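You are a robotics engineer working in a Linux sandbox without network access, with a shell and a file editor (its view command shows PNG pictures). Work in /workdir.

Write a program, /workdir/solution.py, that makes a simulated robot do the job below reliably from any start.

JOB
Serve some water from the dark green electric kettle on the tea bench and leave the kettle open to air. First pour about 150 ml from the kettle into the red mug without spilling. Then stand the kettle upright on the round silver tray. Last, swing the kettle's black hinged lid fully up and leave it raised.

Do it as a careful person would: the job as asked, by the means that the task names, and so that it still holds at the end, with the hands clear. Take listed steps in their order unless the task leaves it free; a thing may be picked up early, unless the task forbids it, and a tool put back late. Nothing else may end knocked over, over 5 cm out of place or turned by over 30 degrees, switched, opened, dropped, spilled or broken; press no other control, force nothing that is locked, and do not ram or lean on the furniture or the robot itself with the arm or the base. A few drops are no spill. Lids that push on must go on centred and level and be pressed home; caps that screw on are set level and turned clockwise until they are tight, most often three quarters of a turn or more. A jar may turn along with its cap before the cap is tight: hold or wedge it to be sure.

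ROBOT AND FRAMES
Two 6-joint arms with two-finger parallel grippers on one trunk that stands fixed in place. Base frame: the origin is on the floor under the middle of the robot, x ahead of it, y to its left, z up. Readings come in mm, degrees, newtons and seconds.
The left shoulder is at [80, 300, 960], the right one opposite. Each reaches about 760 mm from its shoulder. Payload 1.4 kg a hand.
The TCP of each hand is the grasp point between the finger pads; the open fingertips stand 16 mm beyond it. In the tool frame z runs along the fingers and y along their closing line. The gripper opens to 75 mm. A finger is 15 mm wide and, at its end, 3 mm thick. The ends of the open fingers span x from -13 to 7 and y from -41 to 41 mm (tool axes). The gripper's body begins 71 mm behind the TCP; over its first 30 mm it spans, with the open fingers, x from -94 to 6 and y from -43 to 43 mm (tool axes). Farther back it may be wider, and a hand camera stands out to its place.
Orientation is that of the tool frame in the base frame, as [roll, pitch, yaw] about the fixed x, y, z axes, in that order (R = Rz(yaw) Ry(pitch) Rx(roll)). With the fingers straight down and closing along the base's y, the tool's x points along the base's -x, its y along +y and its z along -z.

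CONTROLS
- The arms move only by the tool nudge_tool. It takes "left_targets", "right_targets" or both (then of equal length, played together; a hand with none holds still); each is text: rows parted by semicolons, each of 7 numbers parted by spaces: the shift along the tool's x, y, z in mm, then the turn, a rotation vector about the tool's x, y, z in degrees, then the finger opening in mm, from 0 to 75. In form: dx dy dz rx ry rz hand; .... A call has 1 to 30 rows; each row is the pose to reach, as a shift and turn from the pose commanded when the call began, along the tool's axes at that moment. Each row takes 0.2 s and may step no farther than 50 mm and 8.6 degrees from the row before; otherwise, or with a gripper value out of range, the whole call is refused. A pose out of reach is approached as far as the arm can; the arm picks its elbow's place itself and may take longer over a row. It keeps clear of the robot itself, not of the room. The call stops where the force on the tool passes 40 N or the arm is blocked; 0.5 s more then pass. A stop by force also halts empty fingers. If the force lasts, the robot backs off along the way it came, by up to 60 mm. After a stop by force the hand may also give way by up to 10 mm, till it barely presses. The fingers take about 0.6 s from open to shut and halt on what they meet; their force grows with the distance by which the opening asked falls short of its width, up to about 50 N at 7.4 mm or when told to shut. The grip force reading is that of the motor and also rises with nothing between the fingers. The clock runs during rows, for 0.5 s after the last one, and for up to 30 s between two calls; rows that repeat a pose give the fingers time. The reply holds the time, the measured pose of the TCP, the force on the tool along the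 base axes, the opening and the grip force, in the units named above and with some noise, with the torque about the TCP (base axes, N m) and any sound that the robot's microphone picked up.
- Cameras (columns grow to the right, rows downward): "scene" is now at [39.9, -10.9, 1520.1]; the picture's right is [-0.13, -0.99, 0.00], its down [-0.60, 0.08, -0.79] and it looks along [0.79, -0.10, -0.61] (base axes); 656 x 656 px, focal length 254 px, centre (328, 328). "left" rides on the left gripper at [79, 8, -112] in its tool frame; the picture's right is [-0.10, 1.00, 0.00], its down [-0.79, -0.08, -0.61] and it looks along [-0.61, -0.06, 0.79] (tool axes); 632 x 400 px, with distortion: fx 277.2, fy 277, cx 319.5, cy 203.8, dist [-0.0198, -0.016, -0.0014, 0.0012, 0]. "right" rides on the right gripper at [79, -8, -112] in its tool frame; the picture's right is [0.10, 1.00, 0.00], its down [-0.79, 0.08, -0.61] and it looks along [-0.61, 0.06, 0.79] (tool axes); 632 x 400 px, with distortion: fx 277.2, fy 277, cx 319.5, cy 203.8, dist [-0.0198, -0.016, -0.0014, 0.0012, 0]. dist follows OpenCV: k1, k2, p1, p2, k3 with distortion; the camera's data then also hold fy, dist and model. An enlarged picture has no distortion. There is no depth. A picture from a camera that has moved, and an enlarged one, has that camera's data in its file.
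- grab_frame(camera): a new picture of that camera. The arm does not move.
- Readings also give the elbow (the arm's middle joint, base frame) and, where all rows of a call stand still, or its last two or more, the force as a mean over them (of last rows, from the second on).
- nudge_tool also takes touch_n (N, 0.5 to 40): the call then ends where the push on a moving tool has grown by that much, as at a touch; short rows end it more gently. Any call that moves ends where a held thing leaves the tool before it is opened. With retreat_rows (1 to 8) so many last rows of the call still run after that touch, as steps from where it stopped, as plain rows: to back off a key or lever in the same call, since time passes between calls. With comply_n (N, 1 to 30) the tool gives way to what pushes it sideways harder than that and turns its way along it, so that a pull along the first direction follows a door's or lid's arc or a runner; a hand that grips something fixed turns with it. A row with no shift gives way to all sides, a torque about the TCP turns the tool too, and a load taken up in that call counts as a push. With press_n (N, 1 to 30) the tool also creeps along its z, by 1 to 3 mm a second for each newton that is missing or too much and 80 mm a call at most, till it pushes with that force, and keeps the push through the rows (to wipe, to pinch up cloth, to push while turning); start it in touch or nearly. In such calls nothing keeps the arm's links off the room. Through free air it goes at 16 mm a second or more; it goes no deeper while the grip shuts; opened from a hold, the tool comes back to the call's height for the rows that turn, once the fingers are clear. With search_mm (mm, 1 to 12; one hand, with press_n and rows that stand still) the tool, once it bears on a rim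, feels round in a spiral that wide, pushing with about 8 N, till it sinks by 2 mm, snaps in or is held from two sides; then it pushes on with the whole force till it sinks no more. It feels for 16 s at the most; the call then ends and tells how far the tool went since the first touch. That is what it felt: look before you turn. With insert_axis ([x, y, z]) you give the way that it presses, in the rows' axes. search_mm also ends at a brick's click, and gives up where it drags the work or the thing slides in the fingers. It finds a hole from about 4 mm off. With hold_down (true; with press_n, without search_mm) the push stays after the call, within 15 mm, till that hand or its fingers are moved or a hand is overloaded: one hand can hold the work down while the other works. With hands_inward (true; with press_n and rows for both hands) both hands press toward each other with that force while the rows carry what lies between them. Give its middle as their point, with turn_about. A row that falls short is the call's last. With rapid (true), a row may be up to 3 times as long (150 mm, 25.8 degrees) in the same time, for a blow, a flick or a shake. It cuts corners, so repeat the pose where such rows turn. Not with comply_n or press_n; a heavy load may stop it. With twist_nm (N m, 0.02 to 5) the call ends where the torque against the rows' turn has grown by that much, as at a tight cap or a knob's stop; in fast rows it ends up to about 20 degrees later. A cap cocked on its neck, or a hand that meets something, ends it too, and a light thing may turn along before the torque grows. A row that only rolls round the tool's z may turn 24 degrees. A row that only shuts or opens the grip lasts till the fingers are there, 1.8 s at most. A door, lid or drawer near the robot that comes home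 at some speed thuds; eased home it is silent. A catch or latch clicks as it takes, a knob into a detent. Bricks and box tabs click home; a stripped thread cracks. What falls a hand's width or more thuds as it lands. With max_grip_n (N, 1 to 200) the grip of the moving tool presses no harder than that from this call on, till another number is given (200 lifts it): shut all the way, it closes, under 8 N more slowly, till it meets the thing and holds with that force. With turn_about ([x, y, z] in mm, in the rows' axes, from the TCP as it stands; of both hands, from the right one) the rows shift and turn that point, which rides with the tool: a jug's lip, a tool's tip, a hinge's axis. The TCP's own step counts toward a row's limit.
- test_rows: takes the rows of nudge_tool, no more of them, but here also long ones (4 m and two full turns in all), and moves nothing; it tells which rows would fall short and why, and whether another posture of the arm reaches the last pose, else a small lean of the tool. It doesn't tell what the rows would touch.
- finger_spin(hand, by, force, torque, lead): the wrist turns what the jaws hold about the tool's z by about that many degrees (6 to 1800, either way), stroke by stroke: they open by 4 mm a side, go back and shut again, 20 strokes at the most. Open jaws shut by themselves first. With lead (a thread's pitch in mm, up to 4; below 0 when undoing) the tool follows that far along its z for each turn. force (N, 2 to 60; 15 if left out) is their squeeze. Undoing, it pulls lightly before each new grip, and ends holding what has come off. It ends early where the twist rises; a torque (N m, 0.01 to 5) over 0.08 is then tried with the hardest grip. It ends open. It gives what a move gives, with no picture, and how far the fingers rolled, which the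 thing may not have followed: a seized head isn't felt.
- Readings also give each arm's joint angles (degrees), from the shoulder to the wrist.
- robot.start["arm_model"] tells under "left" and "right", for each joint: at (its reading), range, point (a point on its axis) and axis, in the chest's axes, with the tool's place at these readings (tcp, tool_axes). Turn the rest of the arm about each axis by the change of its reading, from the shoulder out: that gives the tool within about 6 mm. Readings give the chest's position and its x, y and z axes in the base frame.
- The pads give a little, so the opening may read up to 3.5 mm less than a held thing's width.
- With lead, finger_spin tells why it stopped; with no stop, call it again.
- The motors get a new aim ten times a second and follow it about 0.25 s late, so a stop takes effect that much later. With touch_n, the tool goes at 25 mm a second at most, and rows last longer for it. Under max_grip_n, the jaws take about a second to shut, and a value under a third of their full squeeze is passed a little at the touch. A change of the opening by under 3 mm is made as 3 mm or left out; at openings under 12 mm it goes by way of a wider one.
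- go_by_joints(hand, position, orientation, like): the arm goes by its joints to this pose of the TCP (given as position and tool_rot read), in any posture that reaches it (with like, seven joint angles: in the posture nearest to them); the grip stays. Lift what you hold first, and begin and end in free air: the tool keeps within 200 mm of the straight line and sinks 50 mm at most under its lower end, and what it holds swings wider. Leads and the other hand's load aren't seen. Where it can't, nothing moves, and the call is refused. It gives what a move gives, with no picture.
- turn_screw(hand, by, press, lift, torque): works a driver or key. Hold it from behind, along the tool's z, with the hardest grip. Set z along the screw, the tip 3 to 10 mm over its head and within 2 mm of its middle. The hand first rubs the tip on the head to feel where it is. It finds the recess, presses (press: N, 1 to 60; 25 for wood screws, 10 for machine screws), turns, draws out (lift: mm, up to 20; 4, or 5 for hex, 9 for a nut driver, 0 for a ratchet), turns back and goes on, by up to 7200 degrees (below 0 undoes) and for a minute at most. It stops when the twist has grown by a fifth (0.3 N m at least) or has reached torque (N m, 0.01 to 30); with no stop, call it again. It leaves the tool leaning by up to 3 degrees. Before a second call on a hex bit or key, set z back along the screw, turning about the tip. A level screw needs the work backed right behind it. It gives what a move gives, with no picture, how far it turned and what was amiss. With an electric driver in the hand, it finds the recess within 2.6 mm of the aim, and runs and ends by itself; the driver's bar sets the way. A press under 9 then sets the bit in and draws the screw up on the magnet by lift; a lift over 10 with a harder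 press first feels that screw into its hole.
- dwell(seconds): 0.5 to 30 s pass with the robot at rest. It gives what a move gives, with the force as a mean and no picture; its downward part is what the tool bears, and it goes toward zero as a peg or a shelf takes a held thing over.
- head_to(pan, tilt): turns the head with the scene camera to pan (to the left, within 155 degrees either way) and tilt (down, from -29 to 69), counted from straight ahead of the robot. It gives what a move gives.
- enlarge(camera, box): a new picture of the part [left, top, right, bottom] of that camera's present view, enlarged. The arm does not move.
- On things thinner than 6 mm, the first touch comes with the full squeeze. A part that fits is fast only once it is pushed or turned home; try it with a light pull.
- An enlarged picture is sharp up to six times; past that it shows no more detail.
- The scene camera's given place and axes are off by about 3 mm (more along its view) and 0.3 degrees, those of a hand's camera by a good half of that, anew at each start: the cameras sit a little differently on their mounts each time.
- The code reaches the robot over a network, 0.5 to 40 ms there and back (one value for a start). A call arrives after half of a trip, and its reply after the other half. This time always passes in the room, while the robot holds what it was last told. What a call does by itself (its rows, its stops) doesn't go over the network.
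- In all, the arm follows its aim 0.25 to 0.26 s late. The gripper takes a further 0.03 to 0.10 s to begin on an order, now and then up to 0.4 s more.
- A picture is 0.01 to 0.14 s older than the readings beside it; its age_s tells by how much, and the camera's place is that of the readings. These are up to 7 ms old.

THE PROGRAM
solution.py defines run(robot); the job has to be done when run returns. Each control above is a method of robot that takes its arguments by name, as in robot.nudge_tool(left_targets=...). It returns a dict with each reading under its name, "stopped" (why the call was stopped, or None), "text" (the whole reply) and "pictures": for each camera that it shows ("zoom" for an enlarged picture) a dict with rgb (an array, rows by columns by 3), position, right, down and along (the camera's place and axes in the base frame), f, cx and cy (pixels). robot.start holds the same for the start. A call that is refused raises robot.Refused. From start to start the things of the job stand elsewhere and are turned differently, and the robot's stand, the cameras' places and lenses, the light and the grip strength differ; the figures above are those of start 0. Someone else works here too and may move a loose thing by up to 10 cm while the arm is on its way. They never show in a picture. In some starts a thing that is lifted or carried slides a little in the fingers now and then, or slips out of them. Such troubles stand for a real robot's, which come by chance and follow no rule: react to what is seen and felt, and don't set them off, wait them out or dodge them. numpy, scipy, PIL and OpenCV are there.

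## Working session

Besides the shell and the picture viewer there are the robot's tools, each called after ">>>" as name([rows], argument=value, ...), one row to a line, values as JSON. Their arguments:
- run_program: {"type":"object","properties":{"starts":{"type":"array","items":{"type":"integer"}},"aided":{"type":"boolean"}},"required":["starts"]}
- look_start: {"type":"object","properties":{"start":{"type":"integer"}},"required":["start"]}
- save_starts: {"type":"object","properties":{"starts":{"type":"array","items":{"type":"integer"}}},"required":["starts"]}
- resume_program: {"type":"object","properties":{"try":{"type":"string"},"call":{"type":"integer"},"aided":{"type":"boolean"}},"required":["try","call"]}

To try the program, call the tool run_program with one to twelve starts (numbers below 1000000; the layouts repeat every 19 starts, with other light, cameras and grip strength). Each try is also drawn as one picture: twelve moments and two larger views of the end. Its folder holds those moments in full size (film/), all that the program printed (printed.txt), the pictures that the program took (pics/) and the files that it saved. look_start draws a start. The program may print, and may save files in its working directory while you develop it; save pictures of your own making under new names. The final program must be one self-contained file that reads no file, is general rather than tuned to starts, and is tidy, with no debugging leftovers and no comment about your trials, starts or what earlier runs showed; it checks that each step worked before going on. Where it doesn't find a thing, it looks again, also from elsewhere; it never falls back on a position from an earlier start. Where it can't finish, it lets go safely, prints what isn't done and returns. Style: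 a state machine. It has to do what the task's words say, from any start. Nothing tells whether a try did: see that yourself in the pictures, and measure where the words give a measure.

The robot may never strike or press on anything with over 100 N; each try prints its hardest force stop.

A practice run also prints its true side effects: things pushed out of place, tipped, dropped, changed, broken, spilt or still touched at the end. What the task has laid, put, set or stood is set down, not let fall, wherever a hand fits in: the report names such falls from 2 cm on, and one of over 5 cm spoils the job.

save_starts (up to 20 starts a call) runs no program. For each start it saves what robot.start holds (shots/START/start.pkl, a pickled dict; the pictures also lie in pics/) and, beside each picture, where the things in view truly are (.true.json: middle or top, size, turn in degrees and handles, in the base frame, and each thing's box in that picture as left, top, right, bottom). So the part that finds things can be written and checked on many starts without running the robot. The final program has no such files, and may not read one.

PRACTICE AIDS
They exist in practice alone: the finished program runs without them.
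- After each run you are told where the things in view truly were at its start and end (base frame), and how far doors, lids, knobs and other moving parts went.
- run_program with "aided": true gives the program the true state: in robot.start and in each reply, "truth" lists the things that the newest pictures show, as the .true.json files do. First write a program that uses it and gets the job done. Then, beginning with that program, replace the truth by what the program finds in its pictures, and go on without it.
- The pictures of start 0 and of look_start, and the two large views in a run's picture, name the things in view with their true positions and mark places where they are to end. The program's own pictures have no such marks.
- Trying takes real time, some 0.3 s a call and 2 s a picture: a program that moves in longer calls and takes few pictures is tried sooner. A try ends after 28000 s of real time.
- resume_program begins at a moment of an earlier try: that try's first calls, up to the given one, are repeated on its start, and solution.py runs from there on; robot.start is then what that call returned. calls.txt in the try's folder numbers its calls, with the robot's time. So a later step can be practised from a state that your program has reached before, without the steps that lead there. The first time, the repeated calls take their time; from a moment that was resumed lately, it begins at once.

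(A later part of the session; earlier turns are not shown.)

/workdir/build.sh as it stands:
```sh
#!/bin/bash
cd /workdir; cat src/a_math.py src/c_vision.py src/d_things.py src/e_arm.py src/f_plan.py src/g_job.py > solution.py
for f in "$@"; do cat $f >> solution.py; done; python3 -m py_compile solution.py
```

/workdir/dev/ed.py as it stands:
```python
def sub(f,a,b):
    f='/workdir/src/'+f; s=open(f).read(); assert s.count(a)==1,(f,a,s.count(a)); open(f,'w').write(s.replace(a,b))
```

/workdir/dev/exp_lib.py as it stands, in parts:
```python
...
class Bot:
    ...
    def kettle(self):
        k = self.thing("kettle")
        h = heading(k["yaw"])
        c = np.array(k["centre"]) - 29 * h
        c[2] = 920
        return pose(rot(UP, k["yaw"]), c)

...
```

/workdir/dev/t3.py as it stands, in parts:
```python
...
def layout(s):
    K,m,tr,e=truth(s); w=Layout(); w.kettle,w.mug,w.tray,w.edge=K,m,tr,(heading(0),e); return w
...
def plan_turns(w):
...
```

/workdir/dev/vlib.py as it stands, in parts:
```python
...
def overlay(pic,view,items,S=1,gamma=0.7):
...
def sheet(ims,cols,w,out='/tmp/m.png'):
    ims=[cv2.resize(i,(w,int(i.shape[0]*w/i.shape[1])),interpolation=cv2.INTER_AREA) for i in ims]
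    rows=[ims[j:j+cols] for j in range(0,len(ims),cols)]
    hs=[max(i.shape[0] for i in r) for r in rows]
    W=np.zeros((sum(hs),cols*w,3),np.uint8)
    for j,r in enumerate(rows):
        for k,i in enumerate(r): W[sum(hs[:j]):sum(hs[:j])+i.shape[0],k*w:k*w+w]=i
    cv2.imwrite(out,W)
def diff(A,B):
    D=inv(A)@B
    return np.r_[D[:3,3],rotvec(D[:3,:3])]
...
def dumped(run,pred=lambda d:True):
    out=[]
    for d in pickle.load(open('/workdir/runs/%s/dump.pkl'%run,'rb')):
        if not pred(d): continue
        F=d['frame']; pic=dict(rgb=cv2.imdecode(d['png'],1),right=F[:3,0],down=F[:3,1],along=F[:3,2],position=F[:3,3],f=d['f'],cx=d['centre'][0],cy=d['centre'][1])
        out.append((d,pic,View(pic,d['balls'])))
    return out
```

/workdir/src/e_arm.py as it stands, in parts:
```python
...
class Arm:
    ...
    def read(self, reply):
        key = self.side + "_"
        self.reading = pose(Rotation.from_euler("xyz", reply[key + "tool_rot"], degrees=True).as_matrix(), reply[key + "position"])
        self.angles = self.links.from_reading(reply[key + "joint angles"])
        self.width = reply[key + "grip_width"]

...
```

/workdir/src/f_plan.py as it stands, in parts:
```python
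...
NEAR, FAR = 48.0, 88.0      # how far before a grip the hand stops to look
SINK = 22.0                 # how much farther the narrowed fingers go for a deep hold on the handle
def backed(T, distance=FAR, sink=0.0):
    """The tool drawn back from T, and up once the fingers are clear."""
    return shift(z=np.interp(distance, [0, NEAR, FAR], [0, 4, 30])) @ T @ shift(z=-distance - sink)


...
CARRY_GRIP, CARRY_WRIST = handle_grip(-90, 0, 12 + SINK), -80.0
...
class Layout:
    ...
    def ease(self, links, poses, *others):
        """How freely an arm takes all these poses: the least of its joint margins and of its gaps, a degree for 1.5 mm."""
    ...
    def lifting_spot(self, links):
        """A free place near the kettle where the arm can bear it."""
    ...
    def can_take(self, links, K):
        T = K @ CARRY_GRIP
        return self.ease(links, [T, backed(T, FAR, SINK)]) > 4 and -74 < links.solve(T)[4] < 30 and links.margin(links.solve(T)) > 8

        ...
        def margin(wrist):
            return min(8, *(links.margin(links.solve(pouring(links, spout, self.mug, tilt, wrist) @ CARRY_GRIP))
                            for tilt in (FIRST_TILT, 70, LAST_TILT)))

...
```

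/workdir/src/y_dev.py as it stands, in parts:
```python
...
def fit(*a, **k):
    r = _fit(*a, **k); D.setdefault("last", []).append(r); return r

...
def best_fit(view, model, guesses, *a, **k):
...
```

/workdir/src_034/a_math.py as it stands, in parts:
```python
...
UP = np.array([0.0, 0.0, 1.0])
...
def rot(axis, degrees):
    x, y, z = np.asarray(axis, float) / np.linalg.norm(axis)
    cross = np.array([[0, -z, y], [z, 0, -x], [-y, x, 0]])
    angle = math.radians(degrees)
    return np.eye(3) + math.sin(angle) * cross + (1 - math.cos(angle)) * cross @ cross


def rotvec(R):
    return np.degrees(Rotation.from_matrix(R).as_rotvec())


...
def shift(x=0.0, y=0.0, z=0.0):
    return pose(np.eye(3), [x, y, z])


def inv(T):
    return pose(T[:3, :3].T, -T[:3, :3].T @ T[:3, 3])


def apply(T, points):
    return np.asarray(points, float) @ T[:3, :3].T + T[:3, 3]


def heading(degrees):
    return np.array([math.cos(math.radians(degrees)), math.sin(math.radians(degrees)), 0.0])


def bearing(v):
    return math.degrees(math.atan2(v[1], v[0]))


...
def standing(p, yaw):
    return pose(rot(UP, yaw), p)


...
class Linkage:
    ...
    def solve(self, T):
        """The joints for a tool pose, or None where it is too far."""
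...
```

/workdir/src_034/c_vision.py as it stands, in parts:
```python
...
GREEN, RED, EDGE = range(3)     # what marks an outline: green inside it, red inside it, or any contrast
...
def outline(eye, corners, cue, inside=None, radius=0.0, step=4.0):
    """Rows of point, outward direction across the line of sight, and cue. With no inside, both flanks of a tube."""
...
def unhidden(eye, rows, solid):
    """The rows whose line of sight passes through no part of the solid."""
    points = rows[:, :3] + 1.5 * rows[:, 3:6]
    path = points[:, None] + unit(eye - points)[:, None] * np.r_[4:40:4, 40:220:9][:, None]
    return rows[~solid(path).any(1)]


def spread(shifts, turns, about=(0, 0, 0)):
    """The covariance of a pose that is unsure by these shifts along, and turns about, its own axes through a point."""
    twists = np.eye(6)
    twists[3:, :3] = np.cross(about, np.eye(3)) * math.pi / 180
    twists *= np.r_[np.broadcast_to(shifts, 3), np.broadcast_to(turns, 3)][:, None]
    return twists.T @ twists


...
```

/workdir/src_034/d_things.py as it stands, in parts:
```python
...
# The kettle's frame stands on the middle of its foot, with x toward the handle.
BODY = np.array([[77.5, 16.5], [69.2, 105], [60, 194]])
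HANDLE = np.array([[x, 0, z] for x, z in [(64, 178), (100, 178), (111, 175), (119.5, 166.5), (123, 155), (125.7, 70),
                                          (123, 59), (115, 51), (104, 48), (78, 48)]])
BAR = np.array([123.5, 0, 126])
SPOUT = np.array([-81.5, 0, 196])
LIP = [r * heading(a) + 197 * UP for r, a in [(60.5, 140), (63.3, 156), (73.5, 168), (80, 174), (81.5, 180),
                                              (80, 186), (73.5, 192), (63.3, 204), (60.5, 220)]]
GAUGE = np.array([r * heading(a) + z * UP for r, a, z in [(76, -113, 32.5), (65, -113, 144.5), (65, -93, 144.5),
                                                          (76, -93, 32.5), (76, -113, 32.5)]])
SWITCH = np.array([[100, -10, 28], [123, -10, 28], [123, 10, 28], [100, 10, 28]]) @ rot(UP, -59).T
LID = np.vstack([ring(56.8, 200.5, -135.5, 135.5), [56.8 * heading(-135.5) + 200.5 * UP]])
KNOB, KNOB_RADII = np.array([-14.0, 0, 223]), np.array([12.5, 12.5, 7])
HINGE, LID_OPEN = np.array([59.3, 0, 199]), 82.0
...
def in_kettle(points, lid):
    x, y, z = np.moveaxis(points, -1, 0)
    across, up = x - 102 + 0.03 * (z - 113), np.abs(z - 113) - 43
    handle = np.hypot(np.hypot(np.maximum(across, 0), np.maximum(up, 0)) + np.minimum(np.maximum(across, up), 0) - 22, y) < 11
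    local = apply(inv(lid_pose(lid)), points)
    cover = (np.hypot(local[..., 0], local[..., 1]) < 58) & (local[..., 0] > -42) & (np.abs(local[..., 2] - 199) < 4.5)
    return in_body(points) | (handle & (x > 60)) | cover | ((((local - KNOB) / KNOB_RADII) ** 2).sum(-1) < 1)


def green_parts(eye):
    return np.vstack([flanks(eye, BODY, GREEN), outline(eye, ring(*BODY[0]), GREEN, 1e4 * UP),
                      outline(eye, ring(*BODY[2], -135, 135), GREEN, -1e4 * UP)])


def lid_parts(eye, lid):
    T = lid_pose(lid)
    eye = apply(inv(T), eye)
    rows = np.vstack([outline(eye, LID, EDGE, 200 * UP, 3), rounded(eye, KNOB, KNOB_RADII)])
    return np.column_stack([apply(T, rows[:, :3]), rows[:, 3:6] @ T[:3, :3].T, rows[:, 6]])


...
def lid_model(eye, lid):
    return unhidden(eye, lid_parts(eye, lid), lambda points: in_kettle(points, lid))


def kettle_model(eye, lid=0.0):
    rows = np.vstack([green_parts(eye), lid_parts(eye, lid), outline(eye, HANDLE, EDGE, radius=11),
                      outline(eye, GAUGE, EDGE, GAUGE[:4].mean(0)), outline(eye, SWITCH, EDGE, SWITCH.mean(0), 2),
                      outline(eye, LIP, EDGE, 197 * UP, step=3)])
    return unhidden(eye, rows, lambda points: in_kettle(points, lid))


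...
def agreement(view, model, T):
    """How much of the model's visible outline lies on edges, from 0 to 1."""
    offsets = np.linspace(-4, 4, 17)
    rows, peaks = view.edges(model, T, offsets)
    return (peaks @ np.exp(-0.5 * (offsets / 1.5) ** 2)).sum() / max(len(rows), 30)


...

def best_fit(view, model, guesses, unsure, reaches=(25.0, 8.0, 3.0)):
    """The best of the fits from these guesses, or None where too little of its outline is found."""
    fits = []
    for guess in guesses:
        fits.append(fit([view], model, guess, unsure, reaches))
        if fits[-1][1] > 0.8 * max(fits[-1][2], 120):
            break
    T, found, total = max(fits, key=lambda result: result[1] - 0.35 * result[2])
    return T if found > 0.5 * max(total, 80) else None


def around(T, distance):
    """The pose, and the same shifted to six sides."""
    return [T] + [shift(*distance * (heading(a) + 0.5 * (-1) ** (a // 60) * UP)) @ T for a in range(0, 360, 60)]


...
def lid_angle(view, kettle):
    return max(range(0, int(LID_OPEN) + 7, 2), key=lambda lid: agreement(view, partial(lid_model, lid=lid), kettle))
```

```bash
cd /workdir && cp -r src src_037 && cat > /tmp/a.py <<'E'
import sys; sys.argv=['x']
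exec(open('/workdir/dev/t3.py').read())
w=layout(9); print(w.kettle[:3,3],w.mug,w.tray,w.edge)
for yaw in (-80,-86,-92,-98,-104):
    K=standing([437,186,920],yaw); w.kettle=K; T=K@CARRY_GRIP
    print(yaw, RL.solve(T), RL.margin(RL.solve(T)), 'ease',round(w.ease(RL,[T]),1), round(w.ease(RL,[backed(T,FAR,SINK)]),1), RL.solve(backed(T,FAR,SINK)), w.lifting_spot(RL), w.can_take(RL,K))
for s in range(19):
    w=layout(s); print(s, w.kettle[:2,3], round(bearing(w.kettle[:,0])), 'mug',w.mug[:2],'tray',w.tray[:2],'edge',w.edge[1], plan_turns(w))
E
python3 /tmp/a.py
```

```text
[444. 221. 920.] [ 504.5 -245.3  920. ] [438. -21. 920.] (array([1., 0., 0.]), 350.0)
-80 [ 51.9  25.2 104.1 -39.3 -41.9  -0. ] 46.1479480708565 ease -4.5 33.3 [ 63.6   7.6 119.9 -37.5 -53.6  -0. ] [437. 186. 920.] False
-86 [ 54.3  25.4 103.8 -39.2 -50.3  -0. ] 37.654010052375206 ease -3.3 24.6 [ 67.4  10.6 116.3 -37.  -63.4  -0. ] [437. 186. 920.] False
-92 [ 56.8  26.2 102.7 -38.8 -58.8  -0. ] 29.22037194922602 ease 2.6 15.4 [ 70.6  14.4 111.6 -36.  -72.6  -0. ] [437. 186. 920.] False
-98 [ 59.1  27.4 100.7 -38.2 -67.1  -0. ] 20.91201544781427 ease 10.9 6.8 [ 73.2  18.9 105.8 -34.6 -81.2  -0. ] [437. 186. 920.] True
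-104 [ 61.2  29.2  98.  -37.2 -75.2  -0. ] 12.783875938007583 ease 12.8 -1.2 [ 75.2  23.8  98.8 -32.6 -89.2  -0. ] [437. 186. 920.] False
0 [592.8 154. ] -174 mug [ 596.1 -360.8] tray [ 531. -153.] edge 450.0  l(-75,24)->[533.  84.] -103 | take wr -55 spot [533.  84.] sag 82 ease 8
1 [550. 178.] -90 mug [ 535.7 -326.9] tray [550. -60.] edge 350.0  | take wr -44 spot [440. 158.] sag 80 ease 7
2 [567. 256.] -88 mug [ 625.4 -318.3] tray [ 572. -102.] edge 450.0  | take wr -46 spot [537. 126.] sag 87 ease 7
3 [624.  215.5] -179 mug [ 656.8 -201. ] tray [611.  -8.] edge 450.0  l(-60,24)->[534. 216.] -95 | take wr -55 spot [534. 216.] sag 97 ease 7
4 [502.5 154. ] 91 mug [ 565.3 -283.5] tray [550. -60.] edge 350.0  l(45,24)->[478. 147.] 153 r(30,12)->[447. 139.] -120 r(-15,12)->[437. 139.] -92 | take wr -55 spot [437. 139.] sag 77 ease 7
5 [484.7 235.5] -163 mug [ 519.7 -336.4] tray [494. -93.] edge 350.0  r(0,24)->[435. 135.] -92 | take wr -55 spot [435. 135.] sag 77 ease 8
6 [500. 228.] -90 mug [ 491.1 -257.3] tray [500. -10.] edge 300.0  | take wr -52 spot [390. 208.] sag 81 ease 7
7 [554. 275.] -178 mug [ 580.4 -287.7] tray [650. -60.] edge 450.0  l(-45,12)->[536. 158.] -107 | take wr -67 spot [536. 148.] sag 89 ease 7
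8 [466.1 253. ] 166 mug [ 484.  -289.5] tray [ 488. -102.] edge 350.0  r(45,12)->[451. 188.] -143 l(-90,12)->[441. 128.] -93 | take wr -56 spot [441. 128.] sag 76 ease 8
9 [444. 221.] 92 mug [ 504.5 -245.3] tray [438. -21.] edge 350.0  l(60,24)->[441. 218.] 143 r(60,12)->[441. 218.] -148 r(-15,24)->[441. 218.] -88 | take wr -56 spot [441. 218.] sag 87 ease 7
10 [530.8 142. ] -174 mug [ 544.9 -343.5] tray [ 600. -110.] edge 400.0  r(0,24)->[491. 102.] -99 | take wr -55 spot [491. 102.] sag 79 ease 7
11 [550. 128.] -90 mug [ 516.2 -387.7] tray [ 550. -110.] edge 350.0  | take wr -40 spot [460. 108.] sag 76 ease 7
12 [596.9 184. ] 176 mug [ 615.9 -410.8] tray [ 610. -148.] edge 450.0  l(-60,12)->[537.  74.] -104 | take wr -55 spot [537.  74.] sag 81 ease 8
13 [550. 178.] -90 mug [ 515.9 -333.2] tray [ 426. -117.] edge 350.0  | take wr -44 spot [440. 118.] sag 75 ease 7
14 [434.5 215.9] -95 mug [ 417.  -314.5] tray [422. -88.] edge 300.0  | take wr -65 spot [385. 166.] sag 76 ease 8
15 [482. 154.] -178 mug [ 497.2 -282.9] tray [550. -60.] edge 350.0  r(0,12)->[442. 144.] -92 | take wr -56 spot [442. 144.] sag 78 ease 7
16 [550. 178.] -90 mug [ 523.4 -313.9] tray [550. -60.] edge 350.0  | take wr -44 spot [440. 158.] sag 80 ease 7
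17 [435.5 220.5] 169 mug [ 477.7 -278.9] tray [500. -60.] edge 300.0  r(30,12)->[411. 184.] -127 r(-30,12)->[391. 164.] -87 | take wr -56 spot [391. 164.] sag 76 ease 7
18 [566.9 232. ] 164 mug [ 555.7 -320.3] tray [597. -14.] edge 450.0  l(-30,24)->[545. 217.] -122 r(-30,12)->[535. 217.] -95 | take wr -55 spot [535. 217.] sag 97 ease 7
```

```bash
cd /workdir && ./lg 036_start12 "==|end" | tail -8;  ./lg 036_start4 "==|end" | tail -12; ./lg 036_start9 "==|end" | tail -8; ./lg 036_start18 "==|end" | tail -7
```

```text
 259 374.0 == survey trueK [627.8 -152.5 923.9] yaw -128 lean 0.2 lid 2.9
 264 375.0 == swing trueK [627.8 -152.5 923.9] yaw -128 lean 0.2 lid 2.9
 264 375.0 == recover trueK [627.8 -152.5 923.9] yaw -128 lean 0.2 lid 2.9
 266 378.0 == survey trueK [627.8 -152.5 923.9] yaw -128 lean 0.2 lid 2.9
 271 379.0 == swing trueK [627.8 -152.5 923.9] yaw -128 lean 0.2 lid 2.9
 271 379.0 == recover trueK [627.8 -152.5 923.9] yaw -128 lean 0.2 lid 2.9
 273 382.0 == survey trueK [627.8 -152.5 923.9] yaw -128 lean 0.2 lid 2.9
 278 383.0 end trueK [627.8 -152.5 923.9] yaw -128 lean 0.2 lid 2.9
 363 545.3 == survey trueK [558.9 -43.4 923.7] yaw -137 lean 0.3 lid 2.9
 368 546.3 == swing trueK [558.9 -43.4 923.7] yaw -137 lean 0.3 lid 2.9
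 386 578.9 == survey trueK [562.3 -44.1 923.9] yaw -141 lean 0.3 lid 2.9
 391 579.9 == swing trueK [562.3 -44.1 923.9] yaw -141 lean 0.3 lid 2.9
 409 613.0 == survey trueK [565.4 -44.1 924.1] yaw -145 lean 0.1 lid 2.9
 414 614.0 == swing trueK [565.4 -44.1 924.1] yaw -145 lean 0.1 lid 2.9
 433 647.5 == survey trueK [564.5 -43.3 923.7] yaw -145 lean 0.3 lid 2.9
 438 648.5 == swing trueK [564.5 -43.3 923.7] yaw -145 lean 0.3 lid 2.9
 457 682.0 == survey trueK [567.3 -44.9 923.8] yaw -146 lean 0.3 lid 2.9
 462 683.0 == swing trueK [567.3 -44.9 923.8] yaw -146 lean 0.3 lid 2.9
 479 715.0 == survey trueK [569.3 -48.9 924. ] yaw -148 lean 0.0 lid 81.9
 484 716.1 end trueK [569.3 -48.9 924. ] yaw -148 lean 0.0 lid 81.9
 443 628.5 == survey trueK [444.6 -27.3 924. ] yaw -102 lean 0.1 lid -0.0
 448 629.6 == unlatch trueK [444.6 -27.3 924. ] yaw -102 lean 0.1 lid -0.0
 469 657.1 == recover trueK [457.4 -22.2 927. ] yaw -106 lean 2.2 lid -0.0
 475 671.5 == survey trueK [457.8 -22.6 923.9] yaw -102 lean 0.3 lid -0.0
 480 672.6 == unlatch trueK [457.8 -22.6 923.9] yaw -102 lean 0.3 lid -0.0
 502 699.7 == recover trueK [465.2 -15.5 927.9] yaw -106 lean 3.1 lid -0.0
 508 714.1 == survey trueK [455.1 -3.2 923.9] yaw -107 lean 0.2 lid -0.0
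 513 715.1 end trueK [455.1 -3.2 923.9] yaw -107 lean 0.2 lid -0.0
 260 403.4 == swing trueK [601.3 -12.3 924. ] yaw -113 lean 0.0 lid 2.9
 279 438.3 == survey trueK [600.3 -8.3 923.9] yaw -108 lean 0.2 lid 2.9
 284 439.3 == swing trueK [600.3 -8.3 923.9] yaw -108 lean 0.2 lid 2.9
 304 475.9 == survey trueK [602.1 -2.1 923.5] yaw -101 lean 0.4 lid 2.9
 309 476.9 == swing trueK [602.1 -2.1 923.5] yaw -101 lean 0.4 lid 2.9
 327 510.7 == survey trueK [599.5 -0.2 923.7] yaw -97 lean 0.4 lid 82.0
 332 511.7 end trueK [599.5 -0.2 923.7] yaw -97 lean 0.4 lid 82.0
```

```bash
cd /workdir && cat > dev/reg.py <<'E'
import sys
pats=sys.argv[1:]
exec(open('/workdir/dev/vlib.py').read())
from collections import defaultdict
res=defaultdict(list)
for run in pats:
    for d,pic,v in dumped(run,lambda d:d['name']=='kettle'):
        if d['who']=='pour' and d['call']%4: continue
        model=partial(kettle_model,lid=d['lid'])
        T,f,t=fit([v],model,d['T'],d['a'][0],(8.0,3.0))
        e=np.r_[apply(inv(d['K']),apply(T,BAR))-BAR, rotvec((inv(d['K'])@T)[:3,:3])] if d['K'] is not None else np.full(6,np.nan)
        res[d['who']].append([f/max(t,1),agreement(v,model,T),*e])
np.set_printoptions(precision=2)
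for k,r in res.items():
    r=np.array(r); print(k,len(r),'med',np.nanmedian(r,0),'mad',np.nanmedian(abs(r-np.nanmedian(r,0)),0)[2:]*1.48)
E
python3 dev/reg.py 035_start0 035_start7 036_start18 036_start3
python3 - <<'E'
exec(open('/workdir/dev/ed.py').read())
f='d_things.py'
sub(f,'[[77.5, 16.5], [69.2, 105], [60, 194]]','[[77.7, 16.6], [69.5, 105], [59.6, 195.6]]')
sub(f,'''[(64, 178), (100, 178), (111, 175), (119.5, 166.5), (123, 155), (125.7, 70),
                                          (123, 59), (115, 51), (104, 48), (78, 48)]])
BAR = np.array([123.5, 0, 126])
SPOUT = np.array([-81.5, 0, 196])
LIP = [r * heading(a) + 197 * UP for r, a in [(60.5, 140), (63.3, 156), (73.5, 168), (80, 174), (81.5, 180),
                                              (80, 186), (73.5, 192), (63.3, 204), (60.5, 220)]]
GAUGE = np.array([r * heading(a) + z * UP for r, a, z in [(76, -113, 32.5), (65, -113, 144.5), (65, -93, 144.5),
                                                          (76, -93, 32.5), (76, -113, 32.5)]])
SWITCH = np.array([[100, -10, 28], [123, -10, 28], [123, 10, 28], [100, 10, 28]]) @ rot(UP, -59).T''',
'''[(64, 180.5), (99.5, 180.5), (110, 177), (118.5, 168.5), (122.5, 157.5), (127, 67.5),
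                                          (123, 58), (115, 50), (105.5, 45.5), (78, 45.5)]])
BAR, BAR_SLANT = np.array([124.0, 0, 126]), -2.8
SPOUT = np.array([-81.0, 0, 196])
LIP = [r * heading(a) + 196.5 * UP for r, a in [(60.5, 140), (63.3, 156), (73.5, 168), (79.5, 174), (81, 180),
                                                (79.5, 186), (73.5, 192), (63.3, 204), (60.5, 220)]]
GAUGE = np.array([r * heading(a) + z * UP for r, a, z in [(76.8, -111.5, 35), (65.8, -111.5, 145.5), (65.8, -92.7, 145.5),
                                                          (76.8, -92.7, 35), (76.8, -111.5, 35)]])
SWITCH = np.array([[100, -10, 26.3], [123, -10, 26.3], [123, 10, 26.3], [100, 10, 26.3]]) @ rot(UP, -59).T''')
sub(f,'np.array([-14.0, 0, 223]), np.array([12.5, 12.5, 7])','np.array([-14.5, 0, 223]), np.array([11.5, 11.5, 6.7])')
sub(f,'x - 102 + 0.03 * (z - 113), np.abs(z - 113) - 43','x - 102 + 0.05 * (z - 113), np.abs(z - 113) - 44.5')
sub(f,'np.minimum(np.maximum(across, up), 0) - 22, y)','np.minimum(np.maximum(across, up), 0) - 23, y)')
E
echo; python3 dev/reg.py 035_start0 035_start7 036_start18 036_start3
```

```text
kettle_near 30 med [ 0.83  0.69 -2.23 -2.97  0.65 -0.18  0.02 -0.08] mad [2.56 2.43 2.72 0.46 0.47 0.56]
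grasp 60 med [ 0.8   0.72 -2.2  -5.05  0.43 -0.36 -0.23 -0.54] mad [5.12 6.66 4.94 1.84 1.15 1.67]
check_load 8 med [ 0.87  0.73 -3.81 -0.79 -3.66 -0.01  0.7   0.46] mad [3.01 5.23 1.13 0.19 0.3  0.19]
pour 49 med [ 0.83  0.72 -4.45 -5.53 -7.11 -1.76 -0.9   0.44] mad [3.72 4.59 2.09 0.68 0.9  1.54]

kettle_near 30 med [ 0.85  0.72 -1.84 -3.87 -0.05 -0.08  0.38 -0.25] mad [2.37 2.19 1.96 0.48 0.53 0.4 ]
grasp 60 med [ 0.82  0.72 -2.28 -4.09 -1.13 -0.05 -0.06 -0.45] mad [5.24 6.15 4.36 1.9  1.37 1.49]
check_load 8 med [ 0.87  0.75 -5.58  0.4  -3.45  0.51  0.74  0.5 ] mad [2.92 1.94 0.68 1.17 0.69 0.22]
pour 49 med [ 0.87  0.72 -3.9  -7.6  -8.34 -1.51 -0.33 -0.43] mad [3.19 4.12 1.72 0.47 0.66 0.96]
```

```bash
cd /workdir && cat runs/037_start4/printed.txt | cut -c1-160 | tail -9; cat > /tmp/a.py <<'E'
exec(open('/workdir/dev/vlib.py').read())
def scores(v,K,rng): return np.array([agreement(v,partial(lid_model,lid=a),K) for a in rng])
for d,pic,v in dumped('037_start4',lambda d:d['who']=='swing')[2:]:
    rng=np.arange(0,92,1.)
    T=best_fit(v,partial(kettle_model,lid=d['lid']),[d['guesses'][0]],spread(8,3))
    if T is None: print(d['call'],d['lid'],None); continue
    s=scores(v,T,rng); print(d['call'],'head' if d['frame'][2,3]>1400 else 'left',d['lid'],rng[s.argmax()],s.max().round(2),np.round(s[max(0,s.argmax()-4):s.argmax()+5]*100))
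for run in ('035_start0','035_start7','036_start4','036_start18','036_start3','036_start12'):
    o=[]
    for d,pic,v in dumped(run,lambda d:d['who']=='kettle_near' and d['name']=='kettle' and d['K'][2,3]>922):
        T=fit([v],partial(kettle_model,lid=d['lid']),d['T'],d['a'][0],(8.0,3.0))[0]
        s=scores(v,T,rng); o.append('%d(%.2f)'%(rng[s.argmax()],s.max()))
    print(run,*o)
    os.system("./lg %s '== survey' | grep ' 92[34]' | sed 's/.*lid//' | tr '\\n' ' '; echo"%run)
E
python3 -u /tmp/a.py
```

```text
2.1 trueK [547.3 -61.7 923.9] yaw -119 lean 0.1 lid 3.1 [0.8 0.3 1.7] 20.0
12 trueK [546.3 -61.7 923.9] yaw -119 lean 0.1 lid 13.3 [ 0.6 -0.9  1.6] 20.0
40 trueK [545.2 -61.  924.2] yaw -120 lean 0.2 lid 41.5 [-0.  -0.2  3. ] 20.0
70 trueK [542.8 -61.1 924. ] yaw -120 lean 0.0 lid 72.1 [-1.6  0.4  3.4] 20.0
78 trueK [543.5 -61.3 923.8] yaw -120 lean 0.3 lid 79.9 [-0.8  1.1  3.8] 20.0
82 trueK [543.6 -61.7 924.6] yaw -121 lean 0.7 lid 82.0 [-0.6  0.7  3.7] 20.0
86 trueK [545.  -61.5 927.6] yaw -121 lean 3.1 lid 82.0 [-0.6 -2.8  3.6] 20.0
trueK [546.1 -61.6 923.7] yaw -122 lean 0.3 lid 75.5
258 head 2.1 2.0 0.7 [65. 68. 70. 69. 66. 63. 57.]
259 left 2.1 4.0 0.84 [69. 66. 83. 83. 84. 71. 71. 60. 59.]
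264 head 12 12.0 0.75 [62. 64. 68. 71. 75. 74. 73. 72. 67.]
265 left 12 13.0 0.82 [60. 65. 74. 75. 82. 79. 69. 57. 50.]
270 head 40 0.0 0.0 [0. 0. 0. 0. 0.]
271 left 40 40.0 0.84 [57. 54. 62. 75. 84. 81. 69. 58. 52.]
276 head 70 17.0 0.52 [35. 38. 44. 51. 52. 51. 47. 42. 40.]
277 left 70 70.0 0.75 [55. 60. 65. 73. 75. 73. 63. 54. 53.]
282 head 78 74.0 0.54 [33. 37. 41. 46. 54. 45. 42. 48. 50.]
283 left 78 79.0 0.79 [56. 61. 69. 77. 79. 70. 58. 55. 52.]
288 head 82 82.0 0.81 [25. 23. 27. 55. 81. 76. 51. 34. 26.]
289 left 82 81.0 0.68 [51. 53. 59. 62. 68. 67. 59. 47. 43.]
294 head 82 82.0 0.89 [22. 20. 34. 66. 89. 74. 46. 43. 32.]
295 left 82 81.0 0.72 [51. 58. 60. 66. 72. 66. 55. 42. 38.]
035_start0 0(0.73) 2(0.73) 82(0.60)
 -0.0  2.8  81.9 
035_start7 0(0.72) 2(0.67) 83(0.68)
 -0.0  2.9  81.8 
036_start4 0(0.68) 2(0.69) 2(0.68) 2(0.68) 2(0.65) 2(0.69) 2(0.68) 2(0.68) 2(0.73) 2(0.72) 2(0.73) 82(0.77)
 -0.0  2.9  2.9  2.9  2.9  2.9  2.9  2.9  2.9  2.9  2.9  81.9 
036_start18 0(0.77) 1(0.68) 2(0.70) 2(0.73) 2(0.72) 2(0.69) 83(0.60)
 -0.0  2.9  2.9  2.9  2.9  2.9  82.0 
036_start3 0(0.73) 2(0.64) 2(0.63) 2(0.65) 2(0.65) 2(0.66) 2(0.69) 77(0.62)
 -0.0  2.9  2.9  2.9  2.9  2.9  2.9  75.8 
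036_start12 0(0.72) 0(0.69) 2(0.72) 2(0.73) 2(0.72) 2(0.72) 2(0.73) 2(0.72) 2(0.73)
 -0.0  -0.0  2.9  2.9  2.9  2.9  2.9  2.9  2.9 
```

```bash
cd /workdir && python3 - <<'E'
exec(open('/workdir/dev/ed.py').read())
f='d_things.py'
sub(f,'''def kettle_model(eye, lid=0.0):
    rows = np.vstack([green_parts(eye), lid_parts(eye, lid), outline(eye, HANDLE, EDGE, radius=11),
                      outline(eye, GAUGE, EDGE, GAUGE[:4].mean(0)), outline(eye, SWITCH, EDGE, SWITCH.mean(0), 2),
                      outline(eye, LIP, EDGE, 197 * UP, step=3)])
    return unhidden(eye, rows, lambda points: in_kettle(points, lid))
''','''def shell_model(eye, lid):
    rows = np.vstack([green_parts(eye), outline(eye, HANDLE, EDGE, radius=11), outline(eye, GAUGE, EDGE, GAUGE[:4].mean(0)),
                      outline(eye, SWITCH, EDGE, SWITCH.mean(0), 2), outline(eye, LIP, EDGE, 197 * UP, step=3)])
    return unhidden(eye, rows, lambda points: in_kettle(points, lid))


def kettle_model(eye, lid=0.0):
    return np.vstack([shell_model(eye, lid), lid_model(eye, lid)])
''')
sub(f,'range(0, int(LID_OPEN) + 7, 2)','range(int(LID_OPEN) + 3)')
sub(f,'def best_fit(view, model, guesses, unsure, reaches=(25.0, 8.0, 3.0)):','def best_fit(view, model, guesses, unsure, reaches=(25.0, 8.0, 3.0), share=0.5):')
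sub(f,'where too little of its outline is found','where less than that share of its outline is found')
sub(f,'found > 0.5 * max(total, 80)','found > share * max(total, 80)')
E
cat > /tmp/a.py <<'E'
exec(open('/workdir/dev/vlib.py').read())
for d,pic,v in dumped('037_start4',lambda d:d['who']=='swing' and d['frame'][2,3]<1400)[2:]:
  for lid in (d['lid'],0):
    t=time.time()
    T=best_fit(v,partial(shell_model,lid=lid),around(shift(5,5)@d['guesses'][0],10),spread(10,3,KNOB))
    if T is None: print(d['call'],d['lid'],None); continue
    print(d['call'],d['lid'],lid,lid_angle(v,T),diff(d['T'],T),round(time.time()-t,1))
E
python3 -u /tmp/a.py
```

```text
259 2.1 2.1 3 [-0.1 -0.6 -1.1 -0.6  0.5 -0.3] 0.2
259 2.1 0 3 [-0.1 -0.6 -1.1 -0.6  0.5 -0.3] 0.2
265 12 12 8 [ 0.2 -4.4 -4.4  0.1 -1.6  0.5] 0.2
265 12 0 8 [ 0.2 -4.4 -4.4  0.1 -1.6  0.5] 0.2
271 40 40 36 [ 9.9  8.5 -6.2  1.5 -1.6 -0.2] 0.2
271 40 0 42 [ 1.9  3.2 -3.3  1.6 -0.9  0.2] 0.2
277 70 70 4 [ 3.9  7.8 -4.7  1.3 -0.3 -1. ] 0.2
277 70 0 0 [ 7.   6.8 -7.8  0.4 -0.8 -1.1] 0.2
283 78 78 8 [ 6.6 10.8 -6.3  2.  -1.1 -1.3] 0.1
283 78 0 8 [ 7.2 11.2 -6.6  2.2 -1.3 -1.3] 0.1
289 82 82 9 [ 9.3  7.7 -8.4  1.  -2.1 -1. ] 0.1
289 82 0 10 [ 9.9  7.9 -8.8  1.  -2.4 -1. ] 0.1
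295 82 82 7 [ 0.9  7.2 -2.6  1.5  0.4 -1.1] 0.1
295 82 0 7 [ 0.9  7.7 -2.6  1.5  0.5 -1.2] 0.1
```

```bash
cd /workdir && cat > /tmp/a.py <<'E'
exec(open('/workdir/dev/vlib.py').read())
true=[3.1,13.3,41.5,72.1,79.9,82,82]
for (d,pic,v),tr in zip(dumped('037_start4',lambda d:d['who']=='swing' and d['frame'][2,3]<1400)[2:],true):
    t=time.time(); rng=np.arange(round(tr)-8,round(tr)+9,2); s=[]
    for a in rng:
        m=partial(kettle_model,lid=a)
        T,f,n=fit([v],m,d['guesses'][0],spread(6,2,KNOB),(8.,3.))
        s.append((agreement(v,m,T),lid_angle(v,T)))
    print(tr,*['%d:%d/%d'%(a,100*x,l) for a,(x,l) in zip(rng,s)],round(time.time()-t,1))
ims=[overlay(pic,v,[(partial(kettle_model,lid=d['lid']),d['T'])],1) for d,pic,v in dumped('037_start4',lambda d:d['who']=='swing' and d['frame'][2,3]<1400)]
sheet([ims[i] for i in (0,1,3,6)],2,640)
E
python3 -u /tmp/a.py
```

```text
3.1 -5:71/3 -3:75/3 -1:74/3 1:51/8 3:72/4 5:71/3 7:68/3 9:54/9 11:66/3 1.0
13.3 5:66/11 7:52/12 9:66/10 11:71/11 13:73/14 15:72/15 17:69/16 19:56/17 21:60/13 1.0
41.5 34:74/39 36:75/36 38:78/38 40:78/41 42:84/42 44:79/43 46:77/45 48:67/50 50:69/51 1.1
72.1 64:46/38 66:52/80 68:58/69 70:65/71 72:60/73 74:64/75 76:53/79 78:51/82 80:59/83 1.2
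79.9 72:66/0 74:72/4 76:62/76 78:67/78 80:67/80 82:68/83 84:47/83 86:73/84 88:73/44 1.2
82 74:65/45 76:73/77 78:73/78 80:76/80 82:68/82 84:74/83 86:67/4 88:66/84 90:64/51 1.2
82 74:39/7 76:39/9 78:44/55 80:45/50 82:49/55 84:53/84 86:58/57 88:54/6 90:61/8 1.2
```

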